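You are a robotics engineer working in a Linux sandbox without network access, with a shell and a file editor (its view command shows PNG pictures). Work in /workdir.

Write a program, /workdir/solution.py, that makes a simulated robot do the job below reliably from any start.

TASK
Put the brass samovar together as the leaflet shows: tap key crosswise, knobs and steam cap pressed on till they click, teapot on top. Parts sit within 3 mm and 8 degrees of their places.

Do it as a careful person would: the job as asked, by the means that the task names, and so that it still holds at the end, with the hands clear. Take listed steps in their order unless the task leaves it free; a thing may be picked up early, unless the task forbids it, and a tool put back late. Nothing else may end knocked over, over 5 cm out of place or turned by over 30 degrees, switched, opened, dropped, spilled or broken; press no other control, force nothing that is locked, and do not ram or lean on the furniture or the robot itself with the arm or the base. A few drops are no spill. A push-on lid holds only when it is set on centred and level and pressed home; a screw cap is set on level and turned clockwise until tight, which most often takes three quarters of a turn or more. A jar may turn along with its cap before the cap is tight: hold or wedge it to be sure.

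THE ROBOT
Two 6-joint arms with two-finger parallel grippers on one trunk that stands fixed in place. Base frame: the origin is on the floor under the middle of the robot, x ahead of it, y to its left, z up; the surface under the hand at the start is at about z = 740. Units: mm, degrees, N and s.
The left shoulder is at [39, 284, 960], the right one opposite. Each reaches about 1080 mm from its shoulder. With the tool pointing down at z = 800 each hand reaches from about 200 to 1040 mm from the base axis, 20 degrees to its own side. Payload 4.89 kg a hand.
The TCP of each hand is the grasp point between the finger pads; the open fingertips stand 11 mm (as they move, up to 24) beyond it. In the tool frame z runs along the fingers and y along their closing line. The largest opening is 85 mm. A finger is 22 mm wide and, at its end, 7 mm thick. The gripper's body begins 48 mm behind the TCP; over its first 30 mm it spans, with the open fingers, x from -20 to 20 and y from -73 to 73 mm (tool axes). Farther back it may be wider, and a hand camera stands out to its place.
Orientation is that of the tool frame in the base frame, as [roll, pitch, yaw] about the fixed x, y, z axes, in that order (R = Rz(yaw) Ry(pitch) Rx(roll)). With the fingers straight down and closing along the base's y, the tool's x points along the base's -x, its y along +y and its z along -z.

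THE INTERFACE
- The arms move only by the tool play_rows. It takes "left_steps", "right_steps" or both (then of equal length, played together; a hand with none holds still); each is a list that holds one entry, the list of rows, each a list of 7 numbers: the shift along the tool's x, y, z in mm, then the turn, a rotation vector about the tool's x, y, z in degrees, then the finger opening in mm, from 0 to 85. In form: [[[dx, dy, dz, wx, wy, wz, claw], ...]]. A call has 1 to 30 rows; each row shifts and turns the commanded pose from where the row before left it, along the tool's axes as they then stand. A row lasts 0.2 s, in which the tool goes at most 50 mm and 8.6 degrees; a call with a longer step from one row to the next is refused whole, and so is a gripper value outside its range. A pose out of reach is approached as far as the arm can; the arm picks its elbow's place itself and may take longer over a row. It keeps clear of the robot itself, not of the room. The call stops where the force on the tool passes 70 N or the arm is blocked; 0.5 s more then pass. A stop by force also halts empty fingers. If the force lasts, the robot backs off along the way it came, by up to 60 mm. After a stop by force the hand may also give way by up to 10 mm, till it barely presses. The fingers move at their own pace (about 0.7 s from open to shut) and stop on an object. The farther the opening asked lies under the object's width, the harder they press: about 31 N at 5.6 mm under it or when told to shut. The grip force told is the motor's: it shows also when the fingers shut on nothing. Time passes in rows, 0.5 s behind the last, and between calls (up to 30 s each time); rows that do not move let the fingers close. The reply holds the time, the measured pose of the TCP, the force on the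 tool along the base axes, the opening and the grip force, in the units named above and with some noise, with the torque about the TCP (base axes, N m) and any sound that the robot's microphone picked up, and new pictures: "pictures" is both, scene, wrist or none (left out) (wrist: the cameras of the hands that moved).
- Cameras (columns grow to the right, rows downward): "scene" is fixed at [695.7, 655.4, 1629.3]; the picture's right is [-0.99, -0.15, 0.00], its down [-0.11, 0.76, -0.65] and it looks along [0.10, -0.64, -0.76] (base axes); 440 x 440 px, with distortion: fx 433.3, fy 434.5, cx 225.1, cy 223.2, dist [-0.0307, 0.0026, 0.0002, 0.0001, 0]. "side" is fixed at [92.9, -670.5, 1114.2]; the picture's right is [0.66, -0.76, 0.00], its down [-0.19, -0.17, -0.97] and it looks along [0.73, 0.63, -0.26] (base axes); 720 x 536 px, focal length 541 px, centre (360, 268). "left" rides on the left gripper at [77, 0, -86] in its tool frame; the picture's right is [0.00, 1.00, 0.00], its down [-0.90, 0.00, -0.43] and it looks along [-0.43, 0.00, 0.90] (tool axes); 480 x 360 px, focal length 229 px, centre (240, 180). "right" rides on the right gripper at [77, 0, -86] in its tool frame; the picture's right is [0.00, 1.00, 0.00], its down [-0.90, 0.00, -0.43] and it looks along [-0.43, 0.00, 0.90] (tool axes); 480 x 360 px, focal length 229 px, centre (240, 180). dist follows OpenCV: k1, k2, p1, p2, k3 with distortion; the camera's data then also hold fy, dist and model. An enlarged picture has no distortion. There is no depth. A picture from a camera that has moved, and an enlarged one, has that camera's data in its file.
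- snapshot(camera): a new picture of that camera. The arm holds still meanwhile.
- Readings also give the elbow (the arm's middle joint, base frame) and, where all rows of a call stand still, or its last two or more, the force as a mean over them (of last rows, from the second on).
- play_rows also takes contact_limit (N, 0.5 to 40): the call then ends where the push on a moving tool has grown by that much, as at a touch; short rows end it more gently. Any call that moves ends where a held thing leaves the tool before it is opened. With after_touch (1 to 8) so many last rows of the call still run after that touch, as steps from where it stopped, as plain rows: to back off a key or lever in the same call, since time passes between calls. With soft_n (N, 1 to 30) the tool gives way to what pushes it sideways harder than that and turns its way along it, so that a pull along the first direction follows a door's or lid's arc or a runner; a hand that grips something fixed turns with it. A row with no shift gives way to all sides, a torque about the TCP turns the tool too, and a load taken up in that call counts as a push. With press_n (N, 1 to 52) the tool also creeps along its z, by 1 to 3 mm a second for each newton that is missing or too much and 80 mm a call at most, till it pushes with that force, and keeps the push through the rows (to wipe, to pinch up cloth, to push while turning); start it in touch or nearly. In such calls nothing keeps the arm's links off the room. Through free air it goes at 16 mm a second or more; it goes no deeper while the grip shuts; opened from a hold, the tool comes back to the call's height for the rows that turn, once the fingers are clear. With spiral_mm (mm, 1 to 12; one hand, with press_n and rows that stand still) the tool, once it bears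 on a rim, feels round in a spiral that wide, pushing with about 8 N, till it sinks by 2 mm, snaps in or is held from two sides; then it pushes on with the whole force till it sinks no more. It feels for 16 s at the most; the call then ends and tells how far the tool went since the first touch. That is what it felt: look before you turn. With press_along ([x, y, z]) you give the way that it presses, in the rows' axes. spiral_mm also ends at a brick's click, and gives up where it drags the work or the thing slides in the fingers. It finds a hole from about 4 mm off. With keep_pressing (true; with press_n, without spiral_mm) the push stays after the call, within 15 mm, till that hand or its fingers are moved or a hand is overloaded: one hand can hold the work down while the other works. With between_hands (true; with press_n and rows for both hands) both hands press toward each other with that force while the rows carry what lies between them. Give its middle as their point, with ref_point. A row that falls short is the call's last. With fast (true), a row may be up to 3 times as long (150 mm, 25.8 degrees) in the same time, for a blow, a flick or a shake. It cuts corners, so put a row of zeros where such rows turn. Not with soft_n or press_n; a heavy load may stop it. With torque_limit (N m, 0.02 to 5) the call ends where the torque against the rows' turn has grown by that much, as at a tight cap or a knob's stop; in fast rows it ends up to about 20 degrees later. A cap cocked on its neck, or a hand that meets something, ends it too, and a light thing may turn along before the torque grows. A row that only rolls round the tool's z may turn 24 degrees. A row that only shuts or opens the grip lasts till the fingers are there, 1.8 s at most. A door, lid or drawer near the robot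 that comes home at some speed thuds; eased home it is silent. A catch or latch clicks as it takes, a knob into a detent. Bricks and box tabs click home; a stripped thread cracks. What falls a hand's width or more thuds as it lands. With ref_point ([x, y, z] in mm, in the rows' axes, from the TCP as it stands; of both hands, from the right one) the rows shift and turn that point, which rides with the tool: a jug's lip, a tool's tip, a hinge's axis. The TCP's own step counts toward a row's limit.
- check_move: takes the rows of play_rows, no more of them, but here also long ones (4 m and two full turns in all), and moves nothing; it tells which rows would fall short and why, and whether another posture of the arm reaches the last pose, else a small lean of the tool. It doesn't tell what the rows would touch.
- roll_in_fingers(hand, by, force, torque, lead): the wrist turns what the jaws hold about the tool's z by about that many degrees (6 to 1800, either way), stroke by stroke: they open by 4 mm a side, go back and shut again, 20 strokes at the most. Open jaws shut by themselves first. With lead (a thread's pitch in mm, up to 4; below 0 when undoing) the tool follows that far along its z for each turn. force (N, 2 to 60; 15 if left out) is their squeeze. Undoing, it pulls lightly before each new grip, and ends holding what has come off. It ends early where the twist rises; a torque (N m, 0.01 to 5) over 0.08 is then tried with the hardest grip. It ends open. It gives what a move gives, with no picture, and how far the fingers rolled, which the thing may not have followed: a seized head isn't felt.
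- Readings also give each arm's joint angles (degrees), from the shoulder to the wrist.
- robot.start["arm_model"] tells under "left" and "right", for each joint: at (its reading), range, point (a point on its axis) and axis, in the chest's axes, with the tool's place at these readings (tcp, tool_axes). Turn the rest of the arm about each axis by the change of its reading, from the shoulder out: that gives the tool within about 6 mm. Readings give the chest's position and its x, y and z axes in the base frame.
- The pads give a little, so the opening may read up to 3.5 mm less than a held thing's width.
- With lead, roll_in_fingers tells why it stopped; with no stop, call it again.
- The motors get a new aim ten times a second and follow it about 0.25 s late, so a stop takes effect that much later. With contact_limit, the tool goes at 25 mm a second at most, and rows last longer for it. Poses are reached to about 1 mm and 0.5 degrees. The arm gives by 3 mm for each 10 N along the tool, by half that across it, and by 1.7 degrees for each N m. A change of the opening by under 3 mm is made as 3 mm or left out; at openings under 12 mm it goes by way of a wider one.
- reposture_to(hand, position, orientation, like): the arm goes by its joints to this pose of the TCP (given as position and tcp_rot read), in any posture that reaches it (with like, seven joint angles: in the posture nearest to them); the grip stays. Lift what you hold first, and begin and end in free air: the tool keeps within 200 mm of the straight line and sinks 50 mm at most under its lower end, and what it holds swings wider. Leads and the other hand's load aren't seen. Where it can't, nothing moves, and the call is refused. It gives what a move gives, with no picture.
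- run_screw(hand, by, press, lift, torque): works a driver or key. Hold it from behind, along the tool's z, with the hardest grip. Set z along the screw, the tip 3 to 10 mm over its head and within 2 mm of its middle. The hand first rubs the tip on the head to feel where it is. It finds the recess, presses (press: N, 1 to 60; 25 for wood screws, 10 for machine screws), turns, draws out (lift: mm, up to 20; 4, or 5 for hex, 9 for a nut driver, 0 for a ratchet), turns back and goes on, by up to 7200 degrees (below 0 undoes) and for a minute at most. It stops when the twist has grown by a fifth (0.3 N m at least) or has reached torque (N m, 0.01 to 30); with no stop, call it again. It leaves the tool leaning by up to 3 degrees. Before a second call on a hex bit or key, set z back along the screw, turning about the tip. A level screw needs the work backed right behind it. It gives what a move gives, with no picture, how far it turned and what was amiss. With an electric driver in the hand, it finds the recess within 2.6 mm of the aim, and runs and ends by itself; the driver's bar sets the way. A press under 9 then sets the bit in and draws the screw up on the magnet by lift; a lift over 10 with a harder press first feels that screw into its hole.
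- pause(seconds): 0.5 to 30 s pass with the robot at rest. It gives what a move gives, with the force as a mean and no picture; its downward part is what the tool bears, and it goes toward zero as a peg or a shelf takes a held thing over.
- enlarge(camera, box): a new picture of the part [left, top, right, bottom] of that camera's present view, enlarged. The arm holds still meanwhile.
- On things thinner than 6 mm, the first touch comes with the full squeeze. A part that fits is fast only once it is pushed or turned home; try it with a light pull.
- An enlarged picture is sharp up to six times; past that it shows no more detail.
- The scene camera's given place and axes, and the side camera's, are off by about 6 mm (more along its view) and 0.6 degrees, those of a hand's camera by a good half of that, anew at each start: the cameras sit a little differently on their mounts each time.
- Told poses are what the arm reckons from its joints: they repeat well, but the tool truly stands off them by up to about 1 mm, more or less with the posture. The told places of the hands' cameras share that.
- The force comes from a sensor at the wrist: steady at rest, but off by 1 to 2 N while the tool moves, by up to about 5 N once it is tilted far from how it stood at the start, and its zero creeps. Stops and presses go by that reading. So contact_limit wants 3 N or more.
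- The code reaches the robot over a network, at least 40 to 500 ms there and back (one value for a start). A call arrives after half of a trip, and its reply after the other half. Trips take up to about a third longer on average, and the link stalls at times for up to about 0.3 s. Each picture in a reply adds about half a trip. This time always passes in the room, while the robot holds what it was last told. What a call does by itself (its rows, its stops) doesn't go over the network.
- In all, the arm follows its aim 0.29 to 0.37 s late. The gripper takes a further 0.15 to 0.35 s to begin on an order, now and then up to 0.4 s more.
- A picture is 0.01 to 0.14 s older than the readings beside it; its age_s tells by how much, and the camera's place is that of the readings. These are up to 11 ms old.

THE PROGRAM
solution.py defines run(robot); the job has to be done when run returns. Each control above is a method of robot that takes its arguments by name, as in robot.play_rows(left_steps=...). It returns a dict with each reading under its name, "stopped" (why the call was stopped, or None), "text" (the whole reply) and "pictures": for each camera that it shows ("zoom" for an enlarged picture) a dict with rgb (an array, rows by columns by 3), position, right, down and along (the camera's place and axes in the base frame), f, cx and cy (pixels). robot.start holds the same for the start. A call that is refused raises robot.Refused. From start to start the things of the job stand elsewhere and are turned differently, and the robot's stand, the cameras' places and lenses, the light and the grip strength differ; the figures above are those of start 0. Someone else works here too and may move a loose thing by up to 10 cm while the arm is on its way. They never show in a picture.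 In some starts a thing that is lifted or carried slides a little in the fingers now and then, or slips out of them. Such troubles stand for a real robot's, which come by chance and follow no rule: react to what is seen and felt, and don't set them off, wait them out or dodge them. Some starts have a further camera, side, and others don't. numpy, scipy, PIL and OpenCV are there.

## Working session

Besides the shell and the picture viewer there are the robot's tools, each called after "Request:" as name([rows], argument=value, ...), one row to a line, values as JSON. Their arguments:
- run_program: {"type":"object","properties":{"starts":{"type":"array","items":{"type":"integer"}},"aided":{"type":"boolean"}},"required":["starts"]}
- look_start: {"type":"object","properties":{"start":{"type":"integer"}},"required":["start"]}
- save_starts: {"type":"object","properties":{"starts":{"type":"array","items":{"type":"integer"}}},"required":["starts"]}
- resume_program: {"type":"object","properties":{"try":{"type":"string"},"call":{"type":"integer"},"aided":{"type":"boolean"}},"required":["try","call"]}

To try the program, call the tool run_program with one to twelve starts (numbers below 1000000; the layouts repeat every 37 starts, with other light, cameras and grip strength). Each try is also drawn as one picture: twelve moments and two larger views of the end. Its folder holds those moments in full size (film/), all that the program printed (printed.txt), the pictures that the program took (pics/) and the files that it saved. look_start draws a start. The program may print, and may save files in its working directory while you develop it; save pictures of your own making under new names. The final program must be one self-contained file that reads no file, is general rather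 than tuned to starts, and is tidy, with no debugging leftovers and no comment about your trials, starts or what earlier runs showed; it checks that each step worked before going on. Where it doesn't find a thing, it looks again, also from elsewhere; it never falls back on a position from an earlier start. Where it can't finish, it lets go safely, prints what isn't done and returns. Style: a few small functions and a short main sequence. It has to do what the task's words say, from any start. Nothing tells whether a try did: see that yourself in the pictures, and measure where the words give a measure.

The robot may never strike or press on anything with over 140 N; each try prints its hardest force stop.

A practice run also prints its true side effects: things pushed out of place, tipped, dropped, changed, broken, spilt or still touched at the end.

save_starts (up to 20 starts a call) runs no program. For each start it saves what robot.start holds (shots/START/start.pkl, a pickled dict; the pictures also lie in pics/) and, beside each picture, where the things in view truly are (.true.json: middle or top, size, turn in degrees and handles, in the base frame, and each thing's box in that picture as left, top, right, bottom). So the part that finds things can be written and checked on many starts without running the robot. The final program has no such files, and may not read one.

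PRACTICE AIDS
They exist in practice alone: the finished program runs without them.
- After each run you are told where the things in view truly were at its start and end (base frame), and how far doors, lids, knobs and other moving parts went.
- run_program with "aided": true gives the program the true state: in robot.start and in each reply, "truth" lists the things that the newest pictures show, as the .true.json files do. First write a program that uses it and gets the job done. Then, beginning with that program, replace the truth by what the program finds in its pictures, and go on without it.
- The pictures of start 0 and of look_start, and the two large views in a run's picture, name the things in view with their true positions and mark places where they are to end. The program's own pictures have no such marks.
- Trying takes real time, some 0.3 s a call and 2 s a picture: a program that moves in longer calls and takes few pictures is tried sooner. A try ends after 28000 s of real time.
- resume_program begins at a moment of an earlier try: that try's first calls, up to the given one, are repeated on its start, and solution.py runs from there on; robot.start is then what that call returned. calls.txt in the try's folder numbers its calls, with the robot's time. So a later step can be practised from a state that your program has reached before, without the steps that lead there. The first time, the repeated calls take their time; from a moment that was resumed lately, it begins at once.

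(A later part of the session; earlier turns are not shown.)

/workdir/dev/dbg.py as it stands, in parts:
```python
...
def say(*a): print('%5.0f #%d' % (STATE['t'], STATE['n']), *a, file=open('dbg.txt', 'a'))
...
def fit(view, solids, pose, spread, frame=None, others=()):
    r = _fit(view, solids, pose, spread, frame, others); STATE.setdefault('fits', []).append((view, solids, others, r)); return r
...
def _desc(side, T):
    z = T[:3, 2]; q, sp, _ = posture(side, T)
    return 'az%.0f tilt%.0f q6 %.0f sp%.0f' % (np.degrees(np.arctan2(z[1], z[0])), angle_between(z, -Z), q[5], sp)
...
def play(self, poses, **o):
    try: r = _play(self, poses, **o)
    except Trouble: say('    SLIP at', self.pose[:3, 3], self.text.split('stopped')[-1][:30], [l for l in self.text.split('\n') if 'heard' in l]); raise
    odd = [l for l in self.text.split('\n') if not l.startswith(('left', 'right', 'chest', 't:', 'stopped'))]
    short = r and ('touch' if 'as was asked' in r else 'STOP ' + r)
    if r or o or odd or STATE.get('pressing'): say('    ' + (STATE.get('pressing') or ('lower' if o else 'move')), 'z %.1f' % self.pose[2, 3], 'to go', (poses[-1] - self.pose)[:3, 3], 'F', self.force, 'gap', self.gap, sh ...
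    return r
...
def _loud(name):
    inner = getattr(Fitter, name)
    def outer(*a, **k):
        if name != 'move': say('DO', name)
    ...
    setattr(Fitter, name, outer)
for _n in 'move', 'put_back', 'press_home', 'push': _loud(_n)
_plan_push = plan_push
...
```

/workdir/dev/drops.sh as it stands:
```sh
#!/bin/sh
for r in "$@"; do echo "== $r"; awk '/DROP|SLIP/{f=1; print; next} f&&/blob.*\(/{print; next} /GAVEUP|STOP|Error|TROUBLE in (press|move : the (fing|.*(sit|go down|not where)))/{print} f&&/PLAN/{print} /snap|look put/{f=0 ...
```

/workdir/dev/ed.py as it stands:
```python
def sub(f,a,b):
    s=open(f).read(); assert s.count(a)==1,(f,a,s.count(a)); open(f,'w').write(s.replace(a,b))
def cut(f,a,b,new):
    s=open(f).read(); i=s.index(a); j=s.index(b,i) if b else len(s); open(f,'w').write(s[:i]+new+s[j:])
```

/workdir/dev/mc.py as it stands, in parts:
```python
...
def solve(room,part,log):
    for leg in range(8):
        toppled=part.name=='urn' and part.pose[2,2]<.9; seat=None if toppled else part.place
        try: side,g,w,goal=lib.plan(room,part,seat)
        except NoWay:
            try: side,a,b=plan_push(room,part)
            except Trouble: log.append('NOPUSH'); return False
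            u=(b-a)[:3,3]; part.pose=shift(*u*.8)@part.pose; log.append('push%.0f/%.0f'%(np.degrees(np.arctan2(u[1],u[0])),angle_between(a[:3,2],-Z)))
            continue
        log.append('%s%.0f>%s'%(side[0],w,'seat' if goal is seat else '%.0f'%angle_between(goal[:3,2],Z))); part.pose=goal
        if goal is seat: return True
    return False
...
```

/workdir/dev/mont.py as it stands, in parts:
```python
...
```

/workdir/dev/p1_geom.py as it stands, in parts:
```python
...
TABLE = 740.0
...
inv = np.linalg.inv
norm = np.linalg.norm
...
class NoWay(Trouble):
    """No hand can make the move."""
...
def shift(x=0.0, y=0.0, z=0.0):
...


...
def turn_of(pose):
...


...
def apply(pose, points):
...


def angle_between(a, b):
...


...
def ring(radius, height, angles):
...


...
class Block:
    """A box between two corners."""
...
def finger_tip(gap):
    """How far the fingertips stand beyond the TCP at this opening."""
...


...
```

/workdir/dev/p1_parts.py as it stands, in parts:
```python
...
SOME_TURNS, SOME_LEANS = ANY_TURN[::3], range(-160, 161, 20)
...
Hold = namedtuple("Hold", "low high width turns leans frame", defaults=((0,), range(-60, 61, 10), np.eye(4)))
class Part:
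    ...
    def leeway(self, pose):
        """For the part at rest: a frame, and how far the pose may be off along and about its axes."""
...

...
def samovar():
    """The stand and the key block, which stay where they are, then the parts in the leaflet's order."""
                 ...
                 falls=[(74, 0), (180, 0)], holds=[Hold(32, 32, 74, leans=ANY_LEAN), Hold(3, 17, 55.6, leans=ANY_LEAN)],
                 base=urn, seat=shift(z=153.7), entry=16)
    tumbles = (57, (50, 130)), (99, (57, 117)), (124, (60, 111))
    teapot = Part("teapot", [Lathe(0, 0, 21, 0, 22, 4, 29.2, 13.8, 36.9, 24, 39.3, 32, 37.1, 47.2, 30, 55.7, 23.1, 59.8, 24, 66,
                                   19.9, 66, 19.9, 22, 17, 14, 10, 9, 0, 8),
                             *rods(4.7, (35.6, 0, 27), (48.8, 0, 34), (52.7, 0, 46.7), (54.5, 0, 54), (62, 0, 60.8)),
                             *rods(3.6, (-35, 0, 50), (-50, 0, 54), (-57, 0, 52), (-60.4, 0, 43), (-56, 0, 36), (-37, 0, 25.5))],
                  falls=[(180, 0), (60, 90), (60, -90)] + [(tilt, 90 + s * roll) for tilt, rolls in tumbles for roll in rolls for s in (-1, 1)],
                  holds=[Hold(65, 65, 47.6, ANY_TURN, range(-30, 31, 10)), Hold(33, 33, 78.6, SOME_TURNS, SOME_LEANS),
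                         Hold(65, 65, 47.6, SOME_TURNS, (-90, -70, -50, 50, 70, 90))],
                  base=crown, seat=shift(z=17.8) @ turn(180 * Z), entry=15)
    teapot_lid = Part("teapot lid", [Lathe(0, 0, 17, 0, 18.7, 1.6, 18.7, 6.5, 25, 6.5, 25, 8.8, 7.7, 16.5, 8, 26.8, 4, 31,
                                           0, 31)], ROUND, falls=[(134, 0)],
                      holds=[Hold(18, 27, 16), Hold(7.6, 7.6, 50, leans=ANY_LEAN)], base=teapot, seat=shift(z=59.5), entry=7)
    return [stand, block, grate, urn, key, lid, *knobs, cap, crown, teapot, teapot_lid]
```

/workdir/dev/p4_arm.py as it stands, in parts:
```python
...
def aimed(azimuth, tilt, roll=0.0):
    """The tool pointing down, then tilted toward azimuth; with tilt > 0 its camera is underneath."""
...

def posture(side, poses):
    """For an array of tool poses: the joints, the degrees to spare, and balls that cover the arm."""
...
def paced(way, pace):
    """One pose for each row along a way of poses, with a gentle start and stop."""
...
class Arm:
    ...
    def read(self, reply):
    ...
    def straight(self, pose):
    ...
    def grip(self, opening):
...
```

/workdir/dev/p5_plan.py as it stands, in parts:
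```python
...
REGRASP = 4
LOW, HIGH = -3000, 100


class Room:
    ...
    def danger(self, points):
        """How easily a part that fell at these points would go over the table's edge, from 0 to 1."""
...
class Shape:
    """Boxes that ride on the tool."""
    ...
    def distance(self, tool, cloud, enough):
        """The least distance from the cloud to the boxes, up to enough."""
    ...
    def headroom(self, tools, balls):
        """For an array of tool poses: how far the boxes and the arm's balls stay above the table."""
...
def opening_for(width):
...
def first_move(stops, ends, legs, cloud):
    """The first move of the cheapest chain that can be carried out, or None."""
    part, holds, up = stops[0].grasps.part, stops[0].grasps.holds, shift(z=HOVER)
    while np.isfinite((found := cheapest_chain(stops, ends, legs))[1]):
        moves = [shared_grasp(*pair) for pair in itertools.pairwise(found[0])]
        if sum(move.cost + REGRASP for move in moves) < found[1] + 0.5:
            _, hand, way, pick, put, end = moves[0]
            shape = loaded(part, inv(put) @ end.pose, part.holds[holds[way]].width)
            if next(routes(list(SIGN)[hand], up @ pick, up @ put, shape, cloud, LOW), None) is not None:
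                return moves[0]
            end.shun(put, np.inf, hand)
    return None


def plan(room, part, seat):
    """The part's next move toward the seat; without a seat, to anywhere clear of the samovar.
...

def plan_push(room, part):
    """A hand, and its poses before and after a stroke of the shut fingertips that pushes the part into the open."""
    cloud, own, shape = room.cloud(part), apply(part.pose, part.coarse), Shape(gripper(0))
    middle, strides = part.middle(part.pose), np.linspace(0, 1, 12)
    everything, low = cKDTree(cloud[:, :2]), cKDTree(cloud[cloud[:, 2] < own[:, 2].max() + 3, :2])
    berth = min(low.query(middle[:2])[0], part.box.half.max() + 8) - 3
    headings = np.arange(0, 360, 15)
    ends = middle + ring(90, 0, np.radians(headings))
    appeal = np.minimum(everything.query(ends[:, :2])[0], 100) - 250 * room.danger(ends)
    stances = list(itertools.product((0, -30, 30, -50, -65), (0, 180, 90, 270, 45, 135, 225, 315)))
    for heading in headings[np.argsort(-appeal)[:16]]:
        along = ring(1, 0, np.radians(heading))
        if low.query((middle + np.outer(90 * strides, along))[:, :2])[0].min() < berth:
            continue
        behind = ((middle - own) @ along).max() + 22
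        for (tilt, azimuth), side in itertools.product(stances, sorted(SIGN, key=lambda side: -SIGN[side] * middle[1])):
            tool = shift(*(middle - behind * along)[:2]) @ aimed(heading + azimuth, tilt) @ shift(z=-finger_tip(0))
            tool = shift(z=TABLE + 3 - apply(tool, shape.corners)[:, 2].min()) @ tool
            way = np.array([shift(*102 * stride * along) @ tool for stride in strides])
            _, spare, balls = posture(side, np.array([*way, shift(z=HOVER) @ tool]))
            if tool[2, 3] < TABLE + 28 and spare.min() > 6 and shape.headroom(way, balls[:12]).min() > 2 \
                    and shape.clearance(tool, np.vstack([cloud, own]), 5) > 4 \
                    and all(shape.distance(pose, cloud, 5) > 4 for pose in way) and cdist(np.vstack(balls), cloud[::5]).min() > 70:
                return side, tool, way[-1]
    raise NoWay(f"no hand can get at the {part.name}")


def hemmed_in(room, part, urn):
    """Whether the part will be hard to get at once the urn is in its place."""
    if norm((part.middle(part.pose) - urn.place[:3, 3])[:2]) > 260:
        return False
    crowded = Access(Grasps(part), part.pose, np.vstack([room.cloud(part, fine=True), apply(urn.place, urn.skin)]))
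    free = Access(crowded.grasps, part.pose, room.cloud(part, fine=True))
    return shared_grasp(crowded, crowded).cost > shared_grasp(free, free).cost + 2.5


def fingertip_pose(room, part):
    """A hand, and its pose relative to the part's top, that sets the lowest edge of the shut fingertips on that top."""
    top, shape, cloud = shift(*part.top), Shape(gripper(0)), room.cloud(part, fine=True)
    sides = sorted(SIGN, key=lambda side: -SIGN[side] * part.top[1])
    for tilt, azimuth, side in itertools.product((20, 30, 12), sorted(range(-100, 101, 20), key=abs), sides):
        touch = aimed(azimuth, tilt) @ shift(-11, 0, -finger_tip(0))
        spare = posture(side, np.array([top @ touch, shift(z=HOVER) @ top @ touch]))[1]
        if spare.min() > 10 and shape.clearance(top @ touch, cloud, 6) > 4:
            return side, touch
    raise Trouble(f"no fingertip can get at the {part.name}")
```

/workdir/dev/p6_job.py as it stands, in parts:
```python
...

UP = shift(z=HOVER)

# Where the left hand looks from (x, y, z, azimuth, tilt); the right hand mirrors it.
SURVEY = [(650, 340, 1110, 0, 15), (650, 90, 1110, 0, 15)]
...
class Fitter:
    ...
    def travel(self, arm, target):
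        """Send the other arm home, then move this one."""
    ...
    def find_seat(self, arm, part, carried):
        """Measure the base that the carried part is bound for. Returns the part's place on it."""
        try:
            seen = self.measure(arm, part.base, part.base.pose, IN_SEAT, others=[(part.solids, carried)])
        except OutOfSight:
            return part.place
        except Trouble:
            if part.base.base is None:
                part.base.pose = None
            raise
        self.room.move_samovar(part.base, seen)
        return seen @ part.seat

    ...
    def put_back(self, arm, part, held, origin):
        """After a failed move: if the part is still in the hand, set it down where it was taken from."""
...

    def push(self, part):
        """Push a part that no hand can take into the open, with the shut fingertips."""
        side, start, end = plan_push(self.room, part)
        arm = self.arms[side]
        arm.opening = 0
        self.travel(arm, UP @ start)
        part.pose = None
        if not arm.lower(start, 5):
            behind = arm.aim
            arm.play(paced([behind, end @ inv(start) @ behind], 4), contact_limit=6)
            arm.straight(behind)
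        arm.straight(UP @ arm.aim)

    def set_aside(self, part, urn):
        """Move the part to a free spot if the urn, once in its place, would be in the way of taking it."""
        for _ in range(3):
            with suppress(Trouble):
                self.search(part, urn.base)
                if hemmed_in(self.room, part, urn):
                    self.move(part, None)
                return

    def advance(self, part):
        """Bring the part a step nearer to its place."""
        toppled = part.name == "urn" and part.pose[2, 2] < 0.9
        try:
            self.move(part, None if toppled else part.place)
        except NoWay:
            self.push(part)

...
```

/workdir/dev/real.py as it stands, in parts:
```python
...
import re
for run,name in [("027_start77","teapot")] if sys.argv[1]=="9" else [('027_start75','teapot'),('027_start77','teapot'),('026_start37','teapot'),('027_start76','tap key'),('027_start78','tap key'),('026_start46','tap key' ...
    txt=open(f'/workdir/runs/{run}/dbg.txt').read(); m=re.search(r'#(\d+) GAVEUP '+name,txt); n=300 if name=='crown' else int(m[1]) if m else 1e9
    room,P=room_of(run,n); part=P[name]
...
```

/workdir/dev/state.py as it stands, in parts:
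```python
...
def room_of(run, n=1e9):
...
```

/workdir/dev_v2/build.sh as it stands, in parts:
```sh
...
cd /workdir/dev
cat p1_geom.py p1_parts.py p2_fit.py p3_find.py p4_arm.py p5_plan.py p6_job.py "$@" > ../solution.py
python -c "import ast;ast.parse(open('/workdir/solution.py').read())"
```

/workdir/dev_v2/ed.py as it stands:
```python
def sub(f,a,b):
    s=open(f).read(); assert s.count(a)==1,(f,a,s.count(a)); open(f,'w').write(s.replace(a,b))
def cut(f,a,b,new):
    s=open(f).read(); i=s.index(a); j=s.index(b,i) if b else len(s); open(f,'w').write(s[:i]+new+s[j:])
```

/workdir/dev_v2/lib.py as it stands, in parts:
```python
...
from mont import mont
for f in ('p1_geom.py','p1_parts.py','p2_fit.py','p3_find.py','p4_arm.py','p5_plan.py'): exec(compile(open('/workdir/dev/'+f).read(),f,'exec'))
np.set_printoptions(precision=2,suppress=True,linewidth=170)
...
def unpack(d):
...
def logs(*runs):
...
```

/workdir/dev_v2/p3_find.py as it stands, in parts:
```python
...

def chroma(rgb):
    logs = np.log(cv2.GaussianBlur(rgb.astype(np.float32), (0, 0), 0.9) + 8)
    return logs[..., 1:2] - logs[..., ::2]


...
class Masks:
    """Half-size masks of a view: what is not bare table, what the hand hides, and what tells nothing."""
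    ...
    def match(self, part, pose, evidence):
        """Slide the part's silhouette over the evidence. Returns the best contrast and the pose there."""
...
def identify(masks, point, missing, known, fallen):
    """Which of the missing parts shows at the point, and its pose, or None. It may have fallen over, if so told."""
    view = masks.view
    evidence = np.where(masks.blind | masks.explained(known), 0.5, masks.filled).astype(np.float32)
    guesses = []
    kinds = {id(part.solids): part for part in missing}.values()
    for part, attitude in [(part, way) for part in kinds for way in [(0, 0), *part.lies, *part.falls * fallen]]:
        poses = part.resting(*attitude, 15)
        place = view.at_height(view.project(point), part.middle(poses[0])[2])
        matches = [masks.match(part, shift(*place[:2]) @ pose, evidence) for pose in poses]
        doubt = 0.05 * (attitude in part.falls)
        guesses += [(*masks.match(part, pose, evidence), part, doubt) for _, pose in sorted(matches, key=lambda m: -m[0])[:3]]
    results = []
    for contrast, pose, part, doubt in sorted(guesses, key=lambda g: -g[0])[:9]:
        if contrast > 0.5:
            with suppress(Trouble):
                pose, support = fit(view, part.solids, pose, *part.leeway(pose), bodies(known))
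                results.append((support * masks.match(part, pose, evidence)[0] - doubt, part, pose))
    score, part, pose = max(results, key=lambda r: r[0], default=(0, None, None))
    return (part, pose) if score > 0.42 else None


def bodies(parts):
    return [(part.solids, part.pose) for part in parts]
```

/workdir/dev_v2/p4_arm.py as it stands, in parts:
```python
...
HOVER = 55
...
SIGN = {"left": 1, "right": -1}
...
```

View /tmp/m.png

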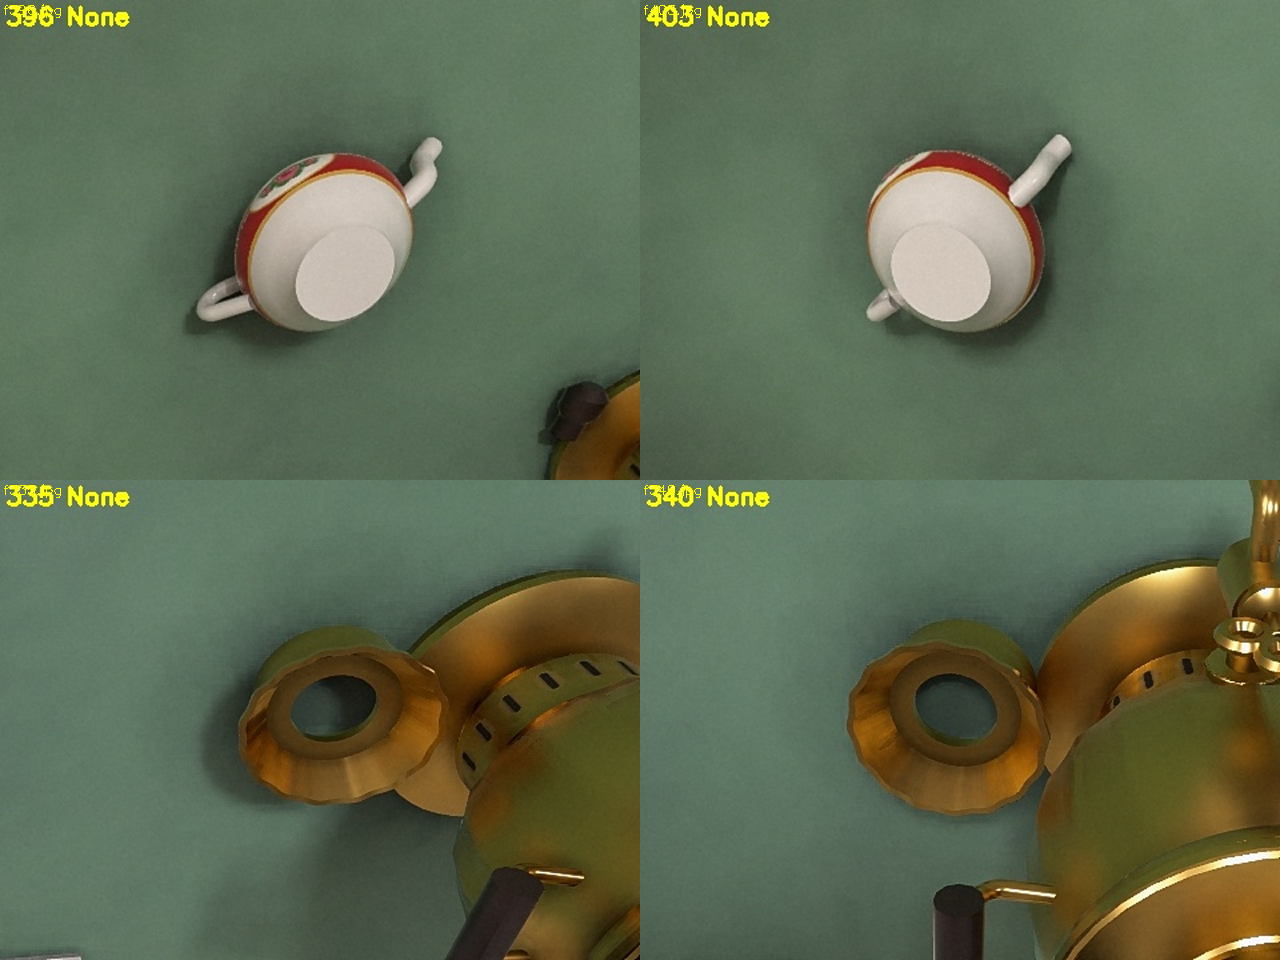

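```bash
cd /workdir/dev; export OMP_NUM_THREADS=1; grep -A12 '#367 PLAN teapot' /workdir/runs/028_start83/dbg.txt | cut -c1-170; cat > /tmp/t.py <<'EOF'
from mc import *
room,P=room_of('028_start83',379); part=P['teapot']; print(part.pose)
side,g,w,goal=lib.plan(room,part,part.place); print(side,g,w); tip=finger_tip(w); print('rim centre in tool', apply(inv(g),[0,0,65]), 'tip',tip, 'com',apply(inv(g),[0,0,32]))
for run in ('026_start37','027_start79','027_start75'):
    print(run)
    import subprocess; print(subprocess.run(f"grep -E 'PLAN teapot [lr][ei][fg]|SLIP|DROP teapot r|look hand  teapot s' /workdir/runs/{run}/dbg.txt | cut -c1-170|tail -9",shell=True,capture_output=True,text=True).stdout)
EOF
PYTHONPATH=.:$PYTHONPATH python /tmp/t.py; R=/workdir/runs;  python mont.py 2 640 $R/028_start83/f369.jpg $R/028_start83/f379.jpg
```

```text
  993 #367 PLAN teapot right w 47.6 ('rest', array([ 799.7, -299.4,  740. ]), 1) az100 tilt9 q6 -92 sp59 -> az30 tilt70 q6 -19 sp33 8.6s
 1018 #369   look table teapot sup 0.74 0.74 0.74 0.13 0.11 0.15 0.20 0.14 0.13 0.17 0.15 0.13 0.26 0.14 0.16 0.13 0.16 0.17 0.21 0.16 0.16 0.15 0.17 0.18 0.26 0.21 0.17 
 1018 #369   look table teapot sup 0.74 0.74 0.74 0.15 0.14 0.15 0.20 0.14 0.13 0.17 0.15 0.11 0.26 0.20 0.16 0.14 0.15 0.17 0.21 0.14 0.17 0.14 0.15 0.19 0.25 0.39 0.19 
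 1036 #371     lower z 809.7 to go [-0.2 -0.9 -1. ] F [1.2 0.8 0.5] gap 62.4  
 1040 #373     SLIP at [ 763.9 -145.   829.6]  in row 4 (right hand): the he []
 1040 #373 DO put_back
 1046 #376 TROUBLE in move : the part slipped out of the right hand
 1051 #377 SCAN right [ 650.  -340.3 1110.1] missing 1
 1051 #379   blob [ 787.3 -165.1] ('teapot', '[ 769.8 -176.5  776.3]', 'tilt 60 yaw -146') 0.64 0.62 0.52 0.28 0.29 0.34 0.35 0.31 0.51
 1051 #380   look table teapot sup 0.62 0.62 0.62 0.25 0.18 0.22 0.24 0.18 0.25 0.25 0.27 0.26 0.35 0.41 0.22 0.23 0.21 0.22 0.21 0.23 0.27 0.26 0.33 0.30 0.49 0.48 0.21 
 1051 #380   TURN teapot 140
 1051 #380   look table teapot sup 0.74 0.74 0.74 0.25 0.21 0.22 0.19 0.21 0.25 0.26 0.27 0.27 0.33 0.41 0.22 0.23 0.22 0.22 0.24 0.20 0.28 0.26 0.33 0.29 0.49 0.46 0.21 
 1051 #380 PLAN teapot right w 47.6 ('rest', array([ 799.7, -299.4,  740. ]), 1) az102 tilt9 q6 -92 sp59 -> az30 tilt70 q6 -19 sp33 8.5s
[[  -0.69    0.71   -0.16  775.49]
 [  -0.46   -0.26    0.85 -204.22]
 [   0.56    0.66    0.51  759.23]
 [   0.      0.      0.      1.  ]]Traceback (most recent call last):
  File "/tmp/t.py", line 3, in <module>
    side,g,w,goal=lib.plan(room,part,part.place); print(side,g,w); tip=finger_tip(w); print('rim centre in tool', apply(inv(g),[0,0,65]), 'tip',tip, 'com',apply(inv(g),[0,0,32]))
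                  ~~~~~~~~^^^^^^^^^^^^^^^^^^^^^^
  File "p5_plan.py", line 285, in plan
    raise NoWay(f"no hand can bring the {part.name} to its place")
lib.NoWay: no hand can bring the teapot to its place
```

```bash
cd /workdir/runs; for r in 027_start79 028_start85 028_start86 028_start92; do echo == $r; sed -n '/DROP teapot row/,/PLAN teapot lid/p' $r/dbg.txt | grep -E "PLAN|SLIP|TROUBLE|DROP|look hand|blob.*teapot'" | sed 's/ q6 *[-0-9]*//g; s/array(//' | cut -c1-150; done
```

```text
== 027_start79
  931 #406     DROP teapot row 6 of 28 at [ 821.1 -366.5  797.2] rel [ -49.5 -315.4] []
  939 #410 TROUBLE in move : dropped
  943 #413   blob [ 815.  -348.4] ('teapot', '[ 797.8 -351.3  775.1]', 'tilt 60 yaw 42') 0.71 0.29 0.51 0.35 0.39 0.36 0.47 0.47 0.45
  943 #421   blob [ 857.7 -339.6] ('teapot', '[ 797.5 -351.2  775.2]', 'tilt 59 yaw 43') 0.69 0.36 0.43 0.44 0.46 0.51 0.47 0.37 0.35
  984 #455   blob [ 769.7 -342.7] ('teapot', '[ 795.1 -349.1  775.3]', 'tilt 57 yaw 36') 0.60 0.56 0.47 0.64 0.51 0.58 0.45 0.54 0.51
  984 #456 PLAN teapot right w 47.6 ('rest', [ 839.4, -379.7,  740. ]), 1) az-74 tilt30 sp43 -> az20 tilt30 sp56 4.8s
 1024 #465   look hand  teapot sup 0.78 0.78 0.78 d [-0.2 -0.8  0.3] [-0.2 -0.2  0.5] at [ 839.9 -380.6  757.6] 
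 1033 #469 PLAN teapot right w 47.6 SEAT az-100 tilt20 sp53 -> az20 tilt20 sp41 0.2s
 1059 #477   look hand  teapot sup 0.74 0.74 0.74 d [-1.   0.1  0.5] [ 0.1  0.1 -0. ] at [872.3 -50.1 983.4] 
 1070 #483 PLAN teapot lid right w 16 SEAT az50 tilt20 sp36 -> az20 tilt20 sp40 0.3s
== 028_start85
  794 #311     DROP teapot row 20 of 35 at [ 781.2 -148.6  878.1] rel [ -41.5 -199. ] []
  803 #315 TROUBLE in move : dropped
  824 #331   blob [ 748.  -186.1] ('teapot', '[ 780.5 -180.8  773.3]', 'tilt 180 yaw 46') 0.51 0.48 0.58 0.47 0.50 0.46 0.50 0.37 0.44
  824 #332 PLAN teapot right w 78.6 ('rest', [ 794.5, -265.1,  769.8]), 1) az46 tilt60 sp25 -> az120 tilt60 sp24 5.6s
  863 #339 TROUBLE in move : the fingers missed the teapot
  924 #372   blob [ 801.4 -245.4] ('teapot', '[ 779.3 -181.7  773. ]', 'tilt 0 yaw 36') 0.48 0.48 0.86 0.43 0.42 0.75 0.46 0.45 0.48
  924 #373 PLAN teapot left w 47.6 SEAT az-54 tilt20 sp41 -> az0 tilt20 sp51 0.7s
  962 #381   look hand  teapot sup 0.76 0.76 0.76 d [0.3 0.5 0.2] [-0.2 -0.3 -0.1] at [823.1  51.3 985.9] 
  973 #387 PLAN teapot lid left w 16 SEAT az110 tilt10 sp57 -> az-20 tilt10 sp37 0.6s
== 028_start86
  884 #320     DROP teapot row 18 of 30 at [ 846.4 -172.2  933.9] rel [ -23.1 -172.4] ['heard: thud']
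  892 #324 TROUBLE in move : dropped
  897 #327   blob [ 814.5 -168.3] ('teapot', '[ 803.1 -176.6  775.3]', 'tilt 60 yaw 79') 0.36 0.34 0.27 0.27 0.55 0.39 0.85 0.24 0.26
  897 #328 PLAN teapot right w 47.6 ('rest', [ 780.6, -279.7,  740. ]), 1) az-27 tilt31 sp52 -> az-100 tilt30 sp45 7.7s
  947 #336   look hand  teapot sup 0.41 0.73 0.61 d [-2.4  1.2 -0.2] [ 1.1 16.8 -0.9] at [ 777.6 -297.6  758.8] 
  957 #340 PLAN teapot right w 78.6 SEAT az-180 tilt20 sp49 -> az60 tilt20 sp33 0.9s
  985 #348   look hand  teapot sup 0.67 0.67 0.67 d [0.3 0.4 0.2] [0.4 1.1 0.1] at [869.2   1.5 983.4] 
 1005 #359 PLAN teapot lid left w 16 SEAT az-100 tilt20 sp55 -> az-30 tilt20 sp32 0.3s
== 028_start92
 1103 #428     DROP teapot row 14 of 31 at [ 797.4 -227.6  843.8] rel [ -23.4 -228. ] []
 1111 #432 TROUBLE in move : dropped
 1115 #435   blob [ 811.8 -263.3] ('teapot', '[ 797.7 -264.1  773.1]', 'tilt 0 yaw 59') 0.88 0.49 0.36 0.33 0.75 0.28 0.28 0.30 0.38
 1115 #436 PLAN teapot right w 47.6 SEAT az-1 tilt10 sp64 -> az30 tilt10 sp34 0.4s
 1143 #444   look hand  teapot sup 0.78 0.78 0.78 d [0.4 0.2 0.4] [-0.2  0.3 -0.5] at [821.    0.6 985.7] 
 1154 #450 PLAN teapot lid left w 16 SEAT az120 tilt20 sp55 -> az-31 tilt20 sp46 0.3s
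```

```bash
cd /workdir/dev; export OMP_NUM_THREADS=1; cp -r /workdir/dev /workdir/dev_v3; python - <<'EOF'
from ed import *
cut('p5_plan.py','def plan_push(room, part):','def hemmed_in','''def loose_grasps(part):
    """Tool poses that get the fingers round the part anyhow, each with its opening and the space swept on the way in."""
    own = apply(part.pose, part.skin)
    for tilt, azimuth in itertools.product((0, -25, -45, -55, -65), range(0, 360, 15)):
        tool = shift(*part.middle(part.pose)) @ aimed(azimuth, tilt)
        local = apply(inv(tool), own)
        across = local[np.abs(local[:, 0]) < 12, 1]
        opening, tip = opening_for(np.ptp(across)), finger_tip(min(np.ptp(across), 80))
        shape = Shape([Block(-box.half, box.half, shift(z=share * BACK[2, 3]) @ box.frame)
                       for box in gripper(opening) for share in np.linspace(0, 1, 4)])
        tool = tool @ shift(0, (across.min() + across.max()) / 2, 6 - tip)
        tool = shift(z=max(TABLE + 3 - apply(tool @ shift(z=tip - finger_tip(opening)), shape.corners)[:, 2].min(), 0)) @ tool
        if apply(tool, tip * Z)[2] < own[:, 2].max() and shape.distance(tool, own, 3) > 2 \\
                and all(norm(turn_of(inv(miss) @ tool)) > 20 for miss in part.misses):
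            yield tool, opening, shape


def plan_pull(room, part):
    """A hand, its opening, and the tool's poses before and after a level stroke that draws the part into the open."""
    cloud, own, middle = room.cloud(part), apply(part.pose, part.coarse), part.middle(part.pose)
    things, shares = cKDTree(cloud), np.linspace(0, 1, 14)
    berth = min(things.query(own)[0].min(), 5) - 1.5
    grasps = [(tool, opening, shape) for tool, opening, shape in loose_grasps(part) if shape.distance(tool, cloud, 4) > 3]
    strokes = np.vstack([ring(length, 3, np.radians(range(0, 360, 15))) for length in (70, 130)])
    ends = middle + strokes
    appeal = np.minimum(cKDTree(cloud[:, :2]).query(ends[:, :2])[0], 130) - 250 * room.danger(ends)
    for stroke in strokes[np.argsort(-appeal)[:32]]:
        if min(things.query(own + share * stroke)[0].min() for share in shares) < berth:
            continue
        for (tool, opening, shape), side in itertools.product(grasps, SIGN):
            way = np.array([*(shift(*share * stroke) @ tool for share in shares), tool @ BACK])
            _, spare, balls = posture(side, way)
            if spare.min() > 6 and shape.headroom(way, balls).min() > 2 and cdist(np.vstack(balls), cloud[::5]).min() > 70 \\
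                    and all(shape.distance(pose, cloud, 4) > 3 for pose in way[:-1]):
                return side, opening, tool, way[-2]
    raise NoWay(f"no hand can get at the {part.name}")


''')
sub('p5_plan.py','''LOW, HIGH = -3000, 100
''','''LOW, HIGH = -3000, 100
UP, BACK = shift(z=HOVER), shift(z=-90)
''')
sub('p6_job.py','''UP = shift(z=HOVER)

''','')
sub('p5_plan.py','part, holds, up = stops[0].grasps.part, stops[0].grasps.holds, shift(z=HOVER)','part, holds = stops[0].grasps.part, stops[0].grasps.holds')
sub('p5_plan.py','up @ pick, up @ put','UP @ pick, UP @ put')
sub('p5_plan.py','shift(z=HOVER) @ top @ touch','UP @ top @ touch')
cut('p6_job.py','    def push(self, part):','    def set_aside','''    def pull(self, part):
        """Take a part that no proper grasp can reach anyhow, and draw it into the open."""
        side, opening, start, end = plan_pull(self.room, part)
        arm = self.arms[side]
        arm.opening = opening
        self.travel(arm, start @ BACK)
        part.pose = None
        part.misses.append(start)
        try:
            if not arm.play([*paced([arm.aim, start], 4), start], contact_limit=4):
                arm.grip(0)
                arm.play(paced([start, shift(z=3) @ start, end], 5), contact_limit=8)
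        finally:
            arm.grip(opening)
            arm.straight(arm.aim @ BACK)

''')
sub('p6_job.py','self.push(part)','self.pull(part)')
sub('p6_job.py','''        except Trouble:
            self.put_back(arm, part, held, origin)
''','''        except Trouble:
            part.misses.append(origin)
            self.put_back(arm, part, held, origin)
''')
sub('p1_parts.py',''', Hold(33, 33, 78.6, SOME_TURNS, SOME_LEANS),
                         Hold(65, 65, 47.6, SOME_TURNS, (-90, -70, -50, 50, 70, 90))],''',''', Hold(33, 33, 78.6, SOME_TURNS, SOME_LEANS)],''')
cut('dbg.py',"for _n in 'move'",'_blob = ','''for _n in 'move', 'put_back', 'press_home', 'pull': _loud(_n)
_plan_pull = plan_pull
def plan_pull(room, part):
    r = _plan_pull(room, part); say('PLAN pull', part.name, r[0], 'w %.0f' % r[1], r[2][:3, 3], '->', r[3][:3, 3], _desc(r[0], r[2])); return r
''')
sub('mc.py','''            try: side,a,b=plan_push(room,part)
            except Trouble: log.append('NOPUSH'); return False
            u=(b-a)[:3,3]; part.pose=shift(*u*.8)@part.pose; log.append('push%.0f/%.0f'%(np.degrees(np.arctan2(u[1],u[0])),angle_between(a[:3,2],-Z)))''','''            try: side,w,a,b=plan_pull(room,part)
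            except Trouble: log.append('NOPULL'); return False
            u=(b-a)[:3,3]; part.pose=shift(*u[:2])@part.pose; log.append('pull%.0f@%.0f(az%.0f/%.0f)'%(norm(u),np.degrees(np.arctan2(u[1],u[0])),np.degrees(np.arctan2(a[1,2],a[0,2])),angle_between(a[:3,2],-Z)))''')
s=open('real.py').read()
s=s.replace('''[("027_start77","teapot")] if sys.argv[1]=="9" else [''','''[('028_start82','left knob@161'),('028_start82','left knob'),('028_start82','right knob@211'),('028_start82','right knob'),('028_start83','teapot@358'),('028_start83','teapot@367'),('028_start87','crown@371'),('028_start87','crown'),''')
s=s.replace("    txt=open","    name,_,at=name.partition('@')\n    txt=open").replace("n=300 if name=='crown' else","n=int(at) if at else 300 if run=='027_start78' and name=='crown' else")
open('real.py','w').write(s)
EOF
(timeout 550 python real.py 0 > /tmp/r0.txt 2>&1 &  timeout 550 python real.py 1 > /tmp/r1.txt 2>&1; wait); cat /tmp/r0.txt /tmp/r1.txt
```

```text
028_start82 left knob [-111.   10.   15.] 135 True pull130@75(az-90/45) l22>90 l22>seat 11s
028_start82 right knob [ -7. -73.  11.] 90 True pull130@-105(az90/65) r22>seat 1s
028_start83 teapot [-112. -138.   38.] 59 True pull130@-45(az0/0) pull70@-90(az0/0) r48>0 r48>seat 47s
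028_start87 crown [103. -57.  31.] 74 True pull130@-105(az90/25) r74>seat 23s
027_start75 teapot [  10. -173.   38.] 59 True pull130@-105(az0/0) pull70@-90(az0/0) pull70@105(az0/0) r48>seat 48s
026_start37 teapot [ -27. -220.   35.] 60 True pull70@-90(az0/0) r48>0 r48>seat 25s
027_start78 tap key [-171.  183.    7.] 101 True pull130@0(az0/0) r35>seat 1s
027_start77 steam cap [68. 17.  8.] 90 False NOPULL 1s
027_start79 left knob [-125.   14.   11.] 78 True pull130@75(az-75/25) l22>seat 1s
027_start76 right knob [ -46. -210.   16.] 180 True r15>90 r22>seat 7s
027_start78 crown [-92.  12.  31.] 73 True pull130@-105(az15/55) l74>seat 1s
028_start82 left knob [-72.   3.  11.] 90 False NOPULL 1s
028_start82 right knob [-25. -62.  11.] 90 False NOPULL 1s
028_start83 teapot [ -49. -177.   37.] 61 True pull70@-60(az0/0) pull70@-90(az0/0) r48>0 r48>seat 25s
028_start87 crown [102.  -8.  31.] 74 True pull130@-90(az90/65) r74>seat 2s
027_start77 teapot [-139. -362.   40.] 124 True r79>180 r79>60 l48>seat 24s
027_start76 tap key [-130.  324.    8.] 101 True pull130@0(az0/0) l35>seat 1s
026_start46 tap key [  -3. -217.    7.] 101 True r10>101 r35>seat 2s
027_start81 steam cap [128.  30.   9.] 90 True pull130@75(az-75/45) l17>90 l17>0 l17>seat 50s
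027_start75 right knob [ -18. -125.   16.] 180 True r15>90 r22>seat 6s
027_start79 right knob [-111. -184.   16.] 180 True r15>90 r22>seat 8s
```

```bash
cd /workdir/dev; export OMP_NUM_THREADS=1; python - <<'EOF'
from ed import *
cut('p3_find.py','    results = []\n','def bodies','''    results = []
    for contrast, pose, part, doubt in sorted(guesses, key=lambda g: -g[0])[:40 if fallen else 9]:
        spread, frame = part.leeway(pose)
        for spread, doubt in [(spread, doubt), (LEANING, doubt + 0.08)][:(contrast > 0.5) * (1 + fallen)]:
            with suppress(Trouble):
                seen, support = fit(view, part.solids, pose, spread, frame, bodies(known))
                results.append((support * masks.match(part, seen, evidence)[0] - doubt, part, seen))
    score, part, pose = max(results, key=lambda r: r[0], default=(0, None, None))
    SCORE.append(score)
    return (part, pose) if score > 0.42 else None


''')
sub('p3_find.py','def chroma(rgb):','''SCORE = []
LEANING = np.array([4, 4, 4, 8, 8, 4])


def chroma(rgb):''')
EOF
cat > tid.py <<'EOF'
from lib import *
runs=sorted(d.split('/')[-1] for d in glob.glob('/workdir/runs/02[78]_start*'))[int(sys.argv[1])::2]
for r in runs:
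    L=logs(r); n0=[e['n'] for e in L if e['kind']=='chart'][0]; green=[e for e in L if e['kind']=='scan']
    seen=0
    for e in L:
        if e['kind']!='blob' or e['n']<=n0: continue
        if e['got'] is None and e['point'][0]>1000 and e['n']%3: continue
        P={p.name:p for p in samovar()}
        for k,p in e['others']: P[k].pose=p
        g=min((s for s in green),key=lambda s:norm((inv(s['view']['tool'])@s['view']['camera']-inv(e['view']['tool'])@e['view']['camera'])))['green']
        t=time.time(); got=identify(Masks(unpack(e['view']),g),e['point'],[P[k] for k in e['missing']],[P[k] for k,_ in e['others']],True)
        d=lambda name,p: '%s %s t%.0f'%(name,P[name].middle(p).round(),angle_between(p[:3,2],Z))
        old=e['got'] is not None and d(e['name'],e['got']); new=got and d(got[0].name,got[1])
        same=(not old and not new) or (old and new and norm(e['got'][:3,3]-got[1][:3,3])<3 and angle_between(e['got'][:3,2],got[1][:3,2])<4)
        if not same or not new and SCORE[-1]>.3: print(r,e['n'],e['point'][:2].round(),old,'=>',new,'%.2f %.0fs'%(SCORE[-1],time.time()-t),flush=True)
EOF
(timeout 560 python tid.py 0 > /tmp/r0.txt 2>&1 &  timeout 560 python tid.py 1 > /tmp/r1.txt 2>&1; wait); cat /tmp/r0.txt /tmp/r1.txt
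```

```text
027_start74 374 [690.  73.] False => steam cap [691.  72. 750.] t130 0.73 1s
027_start74 380 [686.  74.] False => steam cap [690.  72. 750.] t130 0.72 1s
027_start74 397 [686.  70.] False => steam cap [691.  73. 750.] t130 0.78 1s
027_start74 401 [687.  74.] False => steam cap [691.  73. 750.] t130 0.77 1s
027_start74 422 [689.  75.] steam cap [691.  74. 748.] t90 => steam cap [691.  72. 750.] t130 0.70 1s
027_start74 427 [690.  72.] steam cap [691.  73. 748.] t90 => steam cap [690.  72. 750.] t130 0.74 1s
027_start74 432 [687.  72.] False => steam cap [690.  72. 750.] t130 0.44 1s
027_start74 438 [684.  73.] False => steam cap [690.  72. 750.] t130 0.73 1s
027_start74 455 [689.  70.] False => steam cap [691.  73. 750.] t130 0.79 1s
027_start74 459 [686.  73.] False => steam cap [691.  72. 750.] t130 0.76 1s
027_start74 476 [690.  73.] steam cap [690.  73. 749.] t90 => steam cap [690.  71. 750.] t130 0.71 1s
027_start74 481 [689.  75.] False => steam cap [691.  72. 750.] t129 0.75 1s
027_start74 487 [685.  75.] False => steam cap [691.  72. 750.] t130 0.73 1s
027_start74 504 [687.  71.] False => steam cap [691.  72. 750.] t130 0.78 1s
027_start74 507 [684.  70.] False => steam cap [691.  72. 750.] t130 0.77 1s
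027_start74 518 [688.  72.] steam cap [691.  73. 748.] t90 => steam cap [691.  71. 750.] t130 0.69 1s
027_start74 523 [688.  71.] False => steam cap [690.  72. 750.] t130 0.73 1s
027_start74 529 [685.  72.] False => steam cap [690.  72. 750.] t130 0.74 1s
027_start74 546 [689.  71.] False => steam cap [691.  72. 750.] t130 0.76 1s
027_start74 550 [685.  72.] False => steam cap [691.  73. 750.] t130 0.78 1s
027_start74 571 [687.  76.] steam cap [691.  74. 748.] t90 => steam cap [691.  73. 750.] t130 0.69 1s
027_start74 576 [690.  73.] False => steam cap [691.  72. 750.] t130 0.75 1s
027_start74 582 [686.  73.] False => steam cap [690.  72. 750.] t130 0.73 1s
027_start74 599 [688.  71.] False => steam cap [690.  72. 750.] t130 0.77 1s
027_start74 602 [686.  71.] False => steam cap [691.  72. 750.] t130 0.78 1s
027_start74 618 [689.  75.] steam cap [691.  73. 748.] t90 => steam cap [691.  71. 750.] t130 0.67 1s
027_start74 623 [689.  70.] steam cap [691.  72. 748.] t90 => steam cap [690.  71. 750.] t130 0.72 1s
027_start78 98 [637. 284.] False => None 0.42 1s
027_start78 292 [730.  99.] False => None 0.36 0s
028_start82 205 [809. -28.] False => None 0.42 1s
028_start82 396 [ 697. -181.] False => teapot [ 692. -187.  773.] t180 0.67 5s
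028_start82 403 [ 697. -190.] False => None 0.36 5s
028_start82 412 [ 699. -202.] False => teapot [ 694. -188.  773.] t180 0.50 5s
028_start82 423 [ 693. -183.] False => None 0.35 5s
028_start82 428 [ 692. -195.] False => None 0.31 5s
028_start82 434 [ 699. -188.] False => None 0.32 6s
028_start84 340 [826. -85.] False => crown [816. -87. 758.] t12 0.52 1s
028_start84 350 [820. -95.] False => None 0.36 0s
028_start88 42 [993.  99.] grate [1003.   95.  755.] t0 => grate [1005.   93.  752.] t1 0.63 0s
028_start88 56 [966. 115.] grate [977. 110. 754.] t0 => grate [980. 108. 751.] t1 0.61 0s
027_start79 117 [713. -62.] False => tap key [725. -43. 754.] t69 0.45 1s
027_start79 118 [725. -45.] False => tap key [725. -43. 754.] t69 0.44 1s
027_start79 121 [737. -24.] False => tap key [725. -43. 754.] t69 0.43 1s
027_start79 126 [738. -31.] False => tap key [726. -43. 754.] t69 0.56 1s
027_start79 127 [718. -52.] False => tap key [726. -43. 754.] t69 0.56 1s
027_start79 142 [738. -39.] False => tap key [725. -43. 754.] t69 0.60 1s
027_start79 143 [726. -55.] False => tap key [725. -43. 754.] t69 0.61 1s
027_start79 146 [736. -34.] False => tap key [725. -43. 754.] t69 0.55 1s
027_start79 149 [720. -50.] False => tap key [725. -43. 754.] t69 0.56 1s
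027_start79 166 [719. -56.] False => tap key [725. -43. 754.] t69 0.50 1s
027_start79 167 [727. -35.] False => tap key [725. -43. 754.] t69 0.50 1s
027_start79 168 [729. -17.] False => tap key [725. -43. 754.] t69 0.50 1s
027_start79 172 [724. -48.] False => tap key [726. -44. 754.] t69 0.55 1s
027_start79 173 [736. -33.] False => tap key [726. -44. 754.] t69 0.57 1s
027_start79 174 [713. -59.] False => tap key [726. -44. 754.] t69 0.57 1s
027_start79 181 [713. -60.] False => tap key [726. -43. 754.] t69 0.55 1s
027_start79 182 [724. -48.] False => tap key [726. -43. 754.] t69 0.53 1s
027_start79 184 [742. -24.] False => tap key [726. -43. 754.] t69 0.55 1s
027_start79 201 [729. -48.] False => tap key [725. -43. 754.] t69 0.45 1s
027_start79 209 [736. -37.] False => tap key [724. -43. 754.] t69 0.61 1s
027_start79 210 [711. -58.] False => tap key [724. -43. 754.] t69 0.62 1s
027_start79 213 [729. -58.] False => tap key [724. -43. 754.] t69 0.61 1s
027_start79 416 [ 836. -308.] False => teapot [ 797. -351.  775.] t61 0.42 7s
027_start79 421 [ 858. -340.] teapot [ 797. -351.  775.] t59 => None 0.38 5s
027_start79 426 [ 815. -372.] False => teapot [ 799. -352.  774.] t61 0.58 5s
027_start79 438 [ 786. -332.] False => teapot [ 797. -350.  775.] t58 0.62 5s
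027_start79 448 [ 812. -381.] False => None 0.42 5s
027_start79 455 [ 770. -343.] teapot [ 795. -349.  775.] t57 => teapot [ 796. -350.  776.] t61 0.57 4s
027_start81 77 [934. 120.] tap key [934. 110. 748.] t100 => tap key [936. 109. 746.] t99 0.66 1s
028_start85 318 [ 785. -171.] False => teapot [ 777. -180.  773.] t0 0.55 6s
028_start85 321 [ 750. -198.] False => None 0.40 6s
028_start85 322 [ 823. -149.] False => teapot [ 777. -180.  773.] t0 0.56 5s
028_start85 326 [ 792. -184.] False => teapot [ 776. -180.  773.] t0 0.53 6s
028_start85 331 [ 748. -186.] teapot [ 780. -181.  773.] t180 => teapot [ 778. -180.  773.] t0 0.82 5s
028_start85 343 [ 784. -171.] False => teapot [ 777. -181.  773.] t0 0.57 6s
028_start85 347 [ 823. -150.] False => teapot [ 778. -181.  773.] t0 0.55 5s
028_start85 349 [ 750. -199.] False => teapot [ 777. -182.  773.] t0 0.49 6s
028_start85 352 [ 785. -192.] False => teapot [ 776. -181.  773.] t0 0.54 6s
028_start85 357 [ 829. -185.] False => teapot [ 776. -181.  773.] t0 0.51 6s
028_start85 368 [ 797. -197.] False => teapot [ 778. -181.  773.] t0 0.56 5s
028_start92 211 [ 793. -153.] right knob [ 792. -154.  750.] t77 => right knob [ 794. -152.  747.] t76 0.53 1s
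```

```bash
cd /workdir/dev; export OMP_NUM_THREADS=1; python - <<'EOF'
from ed import *
sub('p3_find.py','    SCORE.append(score)\n','')
sub('p3_find.py','SCORE = []\n','')
sub('p3_find.py','doubt + 0.08','doubt + 0.12')
sub('tid.py','or not new and SCORE[-1]>.3','')
sub('tid.py','SCORE[-1]','0')
EOF
(timeout 560 python mc.py 0 32 'left knob' 'tap key' crown 'teapot lid' grate > /tmp/r0.txt 2>&1 &  timeout 560 python mc.py 0 14 'teapot' 'steam cap' > /tmp/r1.txt 2>&1; wait); cat /tmp/r0.txt /tmp/r1.txt | cut -c1-170
```

```text
left knob 32 of 32 legs 2.0 max 35s
   tap key 1 FAIL (101, 0) at [787. -72.] rel [-84. -21.] az -68 NOPULL 1s
   tap key 10 OK (69, 90) at [685.  47.] rel [-135.   47.] az 5 pull70@45(az-105/25) pull130@30(az-120/45) l4>0 l35>seat 10s
   tap key 13 OK (69, 90) at [756.  76.] rel [-63.  77.] az -152 pull130@45(az-45/45) pull130@60(az0/0) l4>0 l35>seat 12s
   tap key 15 OK (69, 90) at [746. -90.] rel [-127.   10.] az 26 pull70@-75(az90/45) pull130@-105(az30/25) r4>0 r35>seat 7s
   tap key 22 FAIL (69, 90) at [852.  72.] rel [31. 73.] az -8 pull130@30(az-90/65) pull70@120(az-90/25) pull70@90(az0/0) pull70@-90(az0/0) pull70@90(az0/0) pull70@-90(az
   tap key 31 FAIL (101, 0) at [905.  34.] rel [ 31. 134.] az 64 pull130@60(az-60/25) pull70@15(az-30/25) pull70@180(az-30/25) pull70@0(az-30/25) pull70@180(az-30/25) pul
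tap key 29 of 32 legs 2.7 max 14s
crown 32 of 32 legs 1.7 max 5s
   teapot 4 FAIL (99, 207) at [ 914. -144.] rel [  93. -193.] az 39 pull130@-165(az0/0) pull70@-75(az0/0) pull70@-90(az0/0) pull70@-60(az0/0) pull70@120(az0/0) pull70@-60
   teapot 5 FAIL (99, -27) at [820. -47.] rel [ -2. -96.] az -161 pull130@-105(az90/45) pull70@-75(az0/0) pull70@-90(az0/0) pull70@-75(az0/0) pull70@105(az0/0) pull70@-75
   teapot 7 OK (124, 201) at [ 813. -115.] rel [  -8. -114.] az -72 pull130@-105(az15/45) r79>180 r79>60 l48>seat 23s
   teapot 8 FAIL (99, 207) at [ 807. -123.] rel [ -13. -171.] az -141 pull70@-105(az0/0) pull70@-90(az0/0) pull70@-90(az0/0) pull70@90(az0/0) pull70@-90(az0/0) pull70@90(
```

```bash
cd /workdir/dev; export OMP_NUM_THREADS=1; python - <<'EOF'
from ed import *
sub('p5_plan.py','''130) - 250 * room.danger(ends)''','''130) - 250 * room.danger(ends) - 0.3 * ends[:, 0]''')
EOF
(timeout 560 python mc.py 0 48 'tap key' 'teapot lid' grate > /tmp/r0.txt 2>&1 &  timeout 560 python mc.py 0 14 'steam cap' > /tmp/r1.txt 2>&1; wait); cat /tmp/r0.txt /tmp/r1.txt | cut -c1-190
```

```text
   tap key 1 FAIL (101, 0) at [787. -72.] rel [-84. -21.] az -68 NOPULL 1s
   tap key 32 OK (69, 90) at [792. -14.] rel [-79.  36.] az -32 pull70@120(az-75/45) pull130@60(az0/0) l4>0 l35>seat 5s
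tap key 47 of 48 legs 2.2 max 10s
teapot lid 48 of 48 legs 1.5 max 92s
   grate 0 FAIL (132, 0) at [783.  17.] rel [-88.  68.] az 131 pull130@60(az0/0) pull70@-135(az0/0) pull70@45(az0/0) pull70@-135(az0/0) pull70@45(az0/0) pull70@-135(az0/0) pull70@45(az0/0) p
   grate 2 FAIL (132, 0) at [ 752. -129.] rel [-119.  -79.] az 36 pull130@120(az0/0) pull130@45(az0/0) pull130@75(az0/0) pull70@-90(az0/0) pull70@90(az0/0) pull70@-90(az0/0) pull70@90(az0/0)
   grate 3 FAIL (132, 0) at [846. 402.] rel [ 26. 303.] az -146 pull130@120(az-105/25) pull70@120(az0/0) pull70@-60(az0/0) pull70@120(az0/0) pull70@-60(az0/0) pull70@120(az0/0) pull70@-60(az
   grate 4 FAIL (132, 0) at [715.  21.] rel [-106.  -28.] az 134 pull130@90(az0/0) pull70@-150(az0/0) pull70@30(az0/0) pull70@-150(az0/0) pull70@30(az0/0) pull70@-150(az0/0) pull70@30(az0/0)
   grate 5 FAIL (132, 0) at [719. -20.] rel [-102.  -70.] az -162 pull130@120(az0/0) pull130@45(az0/0) pull70@75(az0/0) pull70@-105(az0/0) pull70@75(az0/0) pull70@-105(az0/0) pull70@75(az0/0
   grate 7 FAIL (132, 0) at [761.  48.] rel [-60.  49.] az -88 pull70@120(az0/0) pull70@-150(az0/0) pull70@30(az0/0) pull70@-150(az0/0) pull70@30(az0/0) pull70@-150(az0/0) pull70@30(az0/0) p
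   steam cap 0 OK (130, 0) at [777. -42.] rel [-94.   8.] az 113 pull130@-105(az15/45) r17>90 r17>0 r17>seat 36s
   steam cap 7 OK (130, 0) at [824. -93.] rel [  3. -92.] az -72 pull130@-105(az60/55) r17>90 r17>0 r17>seat 33s
   steam cap 8 OK (90, 0) at [787. -19.] rel [-33. -68.] az 133 pull130@-75(az60/55) r17>90 r17>0 r17>seat 35s
   steam cap 10 OK (130, 0) at [769. -56.] rel [-51. -56.] az 5 pull130@-120(az30/45) r17>90 r17>0 r17>seat 35s
   steam cap 11 OK (90, 0) at [820. -62.] rel [  -1. -111.] az -127 pull130@-150(az45/45) r17>90 r17>0 l17>seat 35s
   steam cap 12 FAIL (90, 0) at [958. -33.] rel [87. 18.] az -54 NOPULL 18s
   steam cap 13 OK (130, 0) at [927.  -4.] rel [108.  -3.] az 148 pull130@75(az-90/55) l17>90 l17>0 l17>seat 50s
steam cap 13 of 14 legs 3.2 max 50s
```

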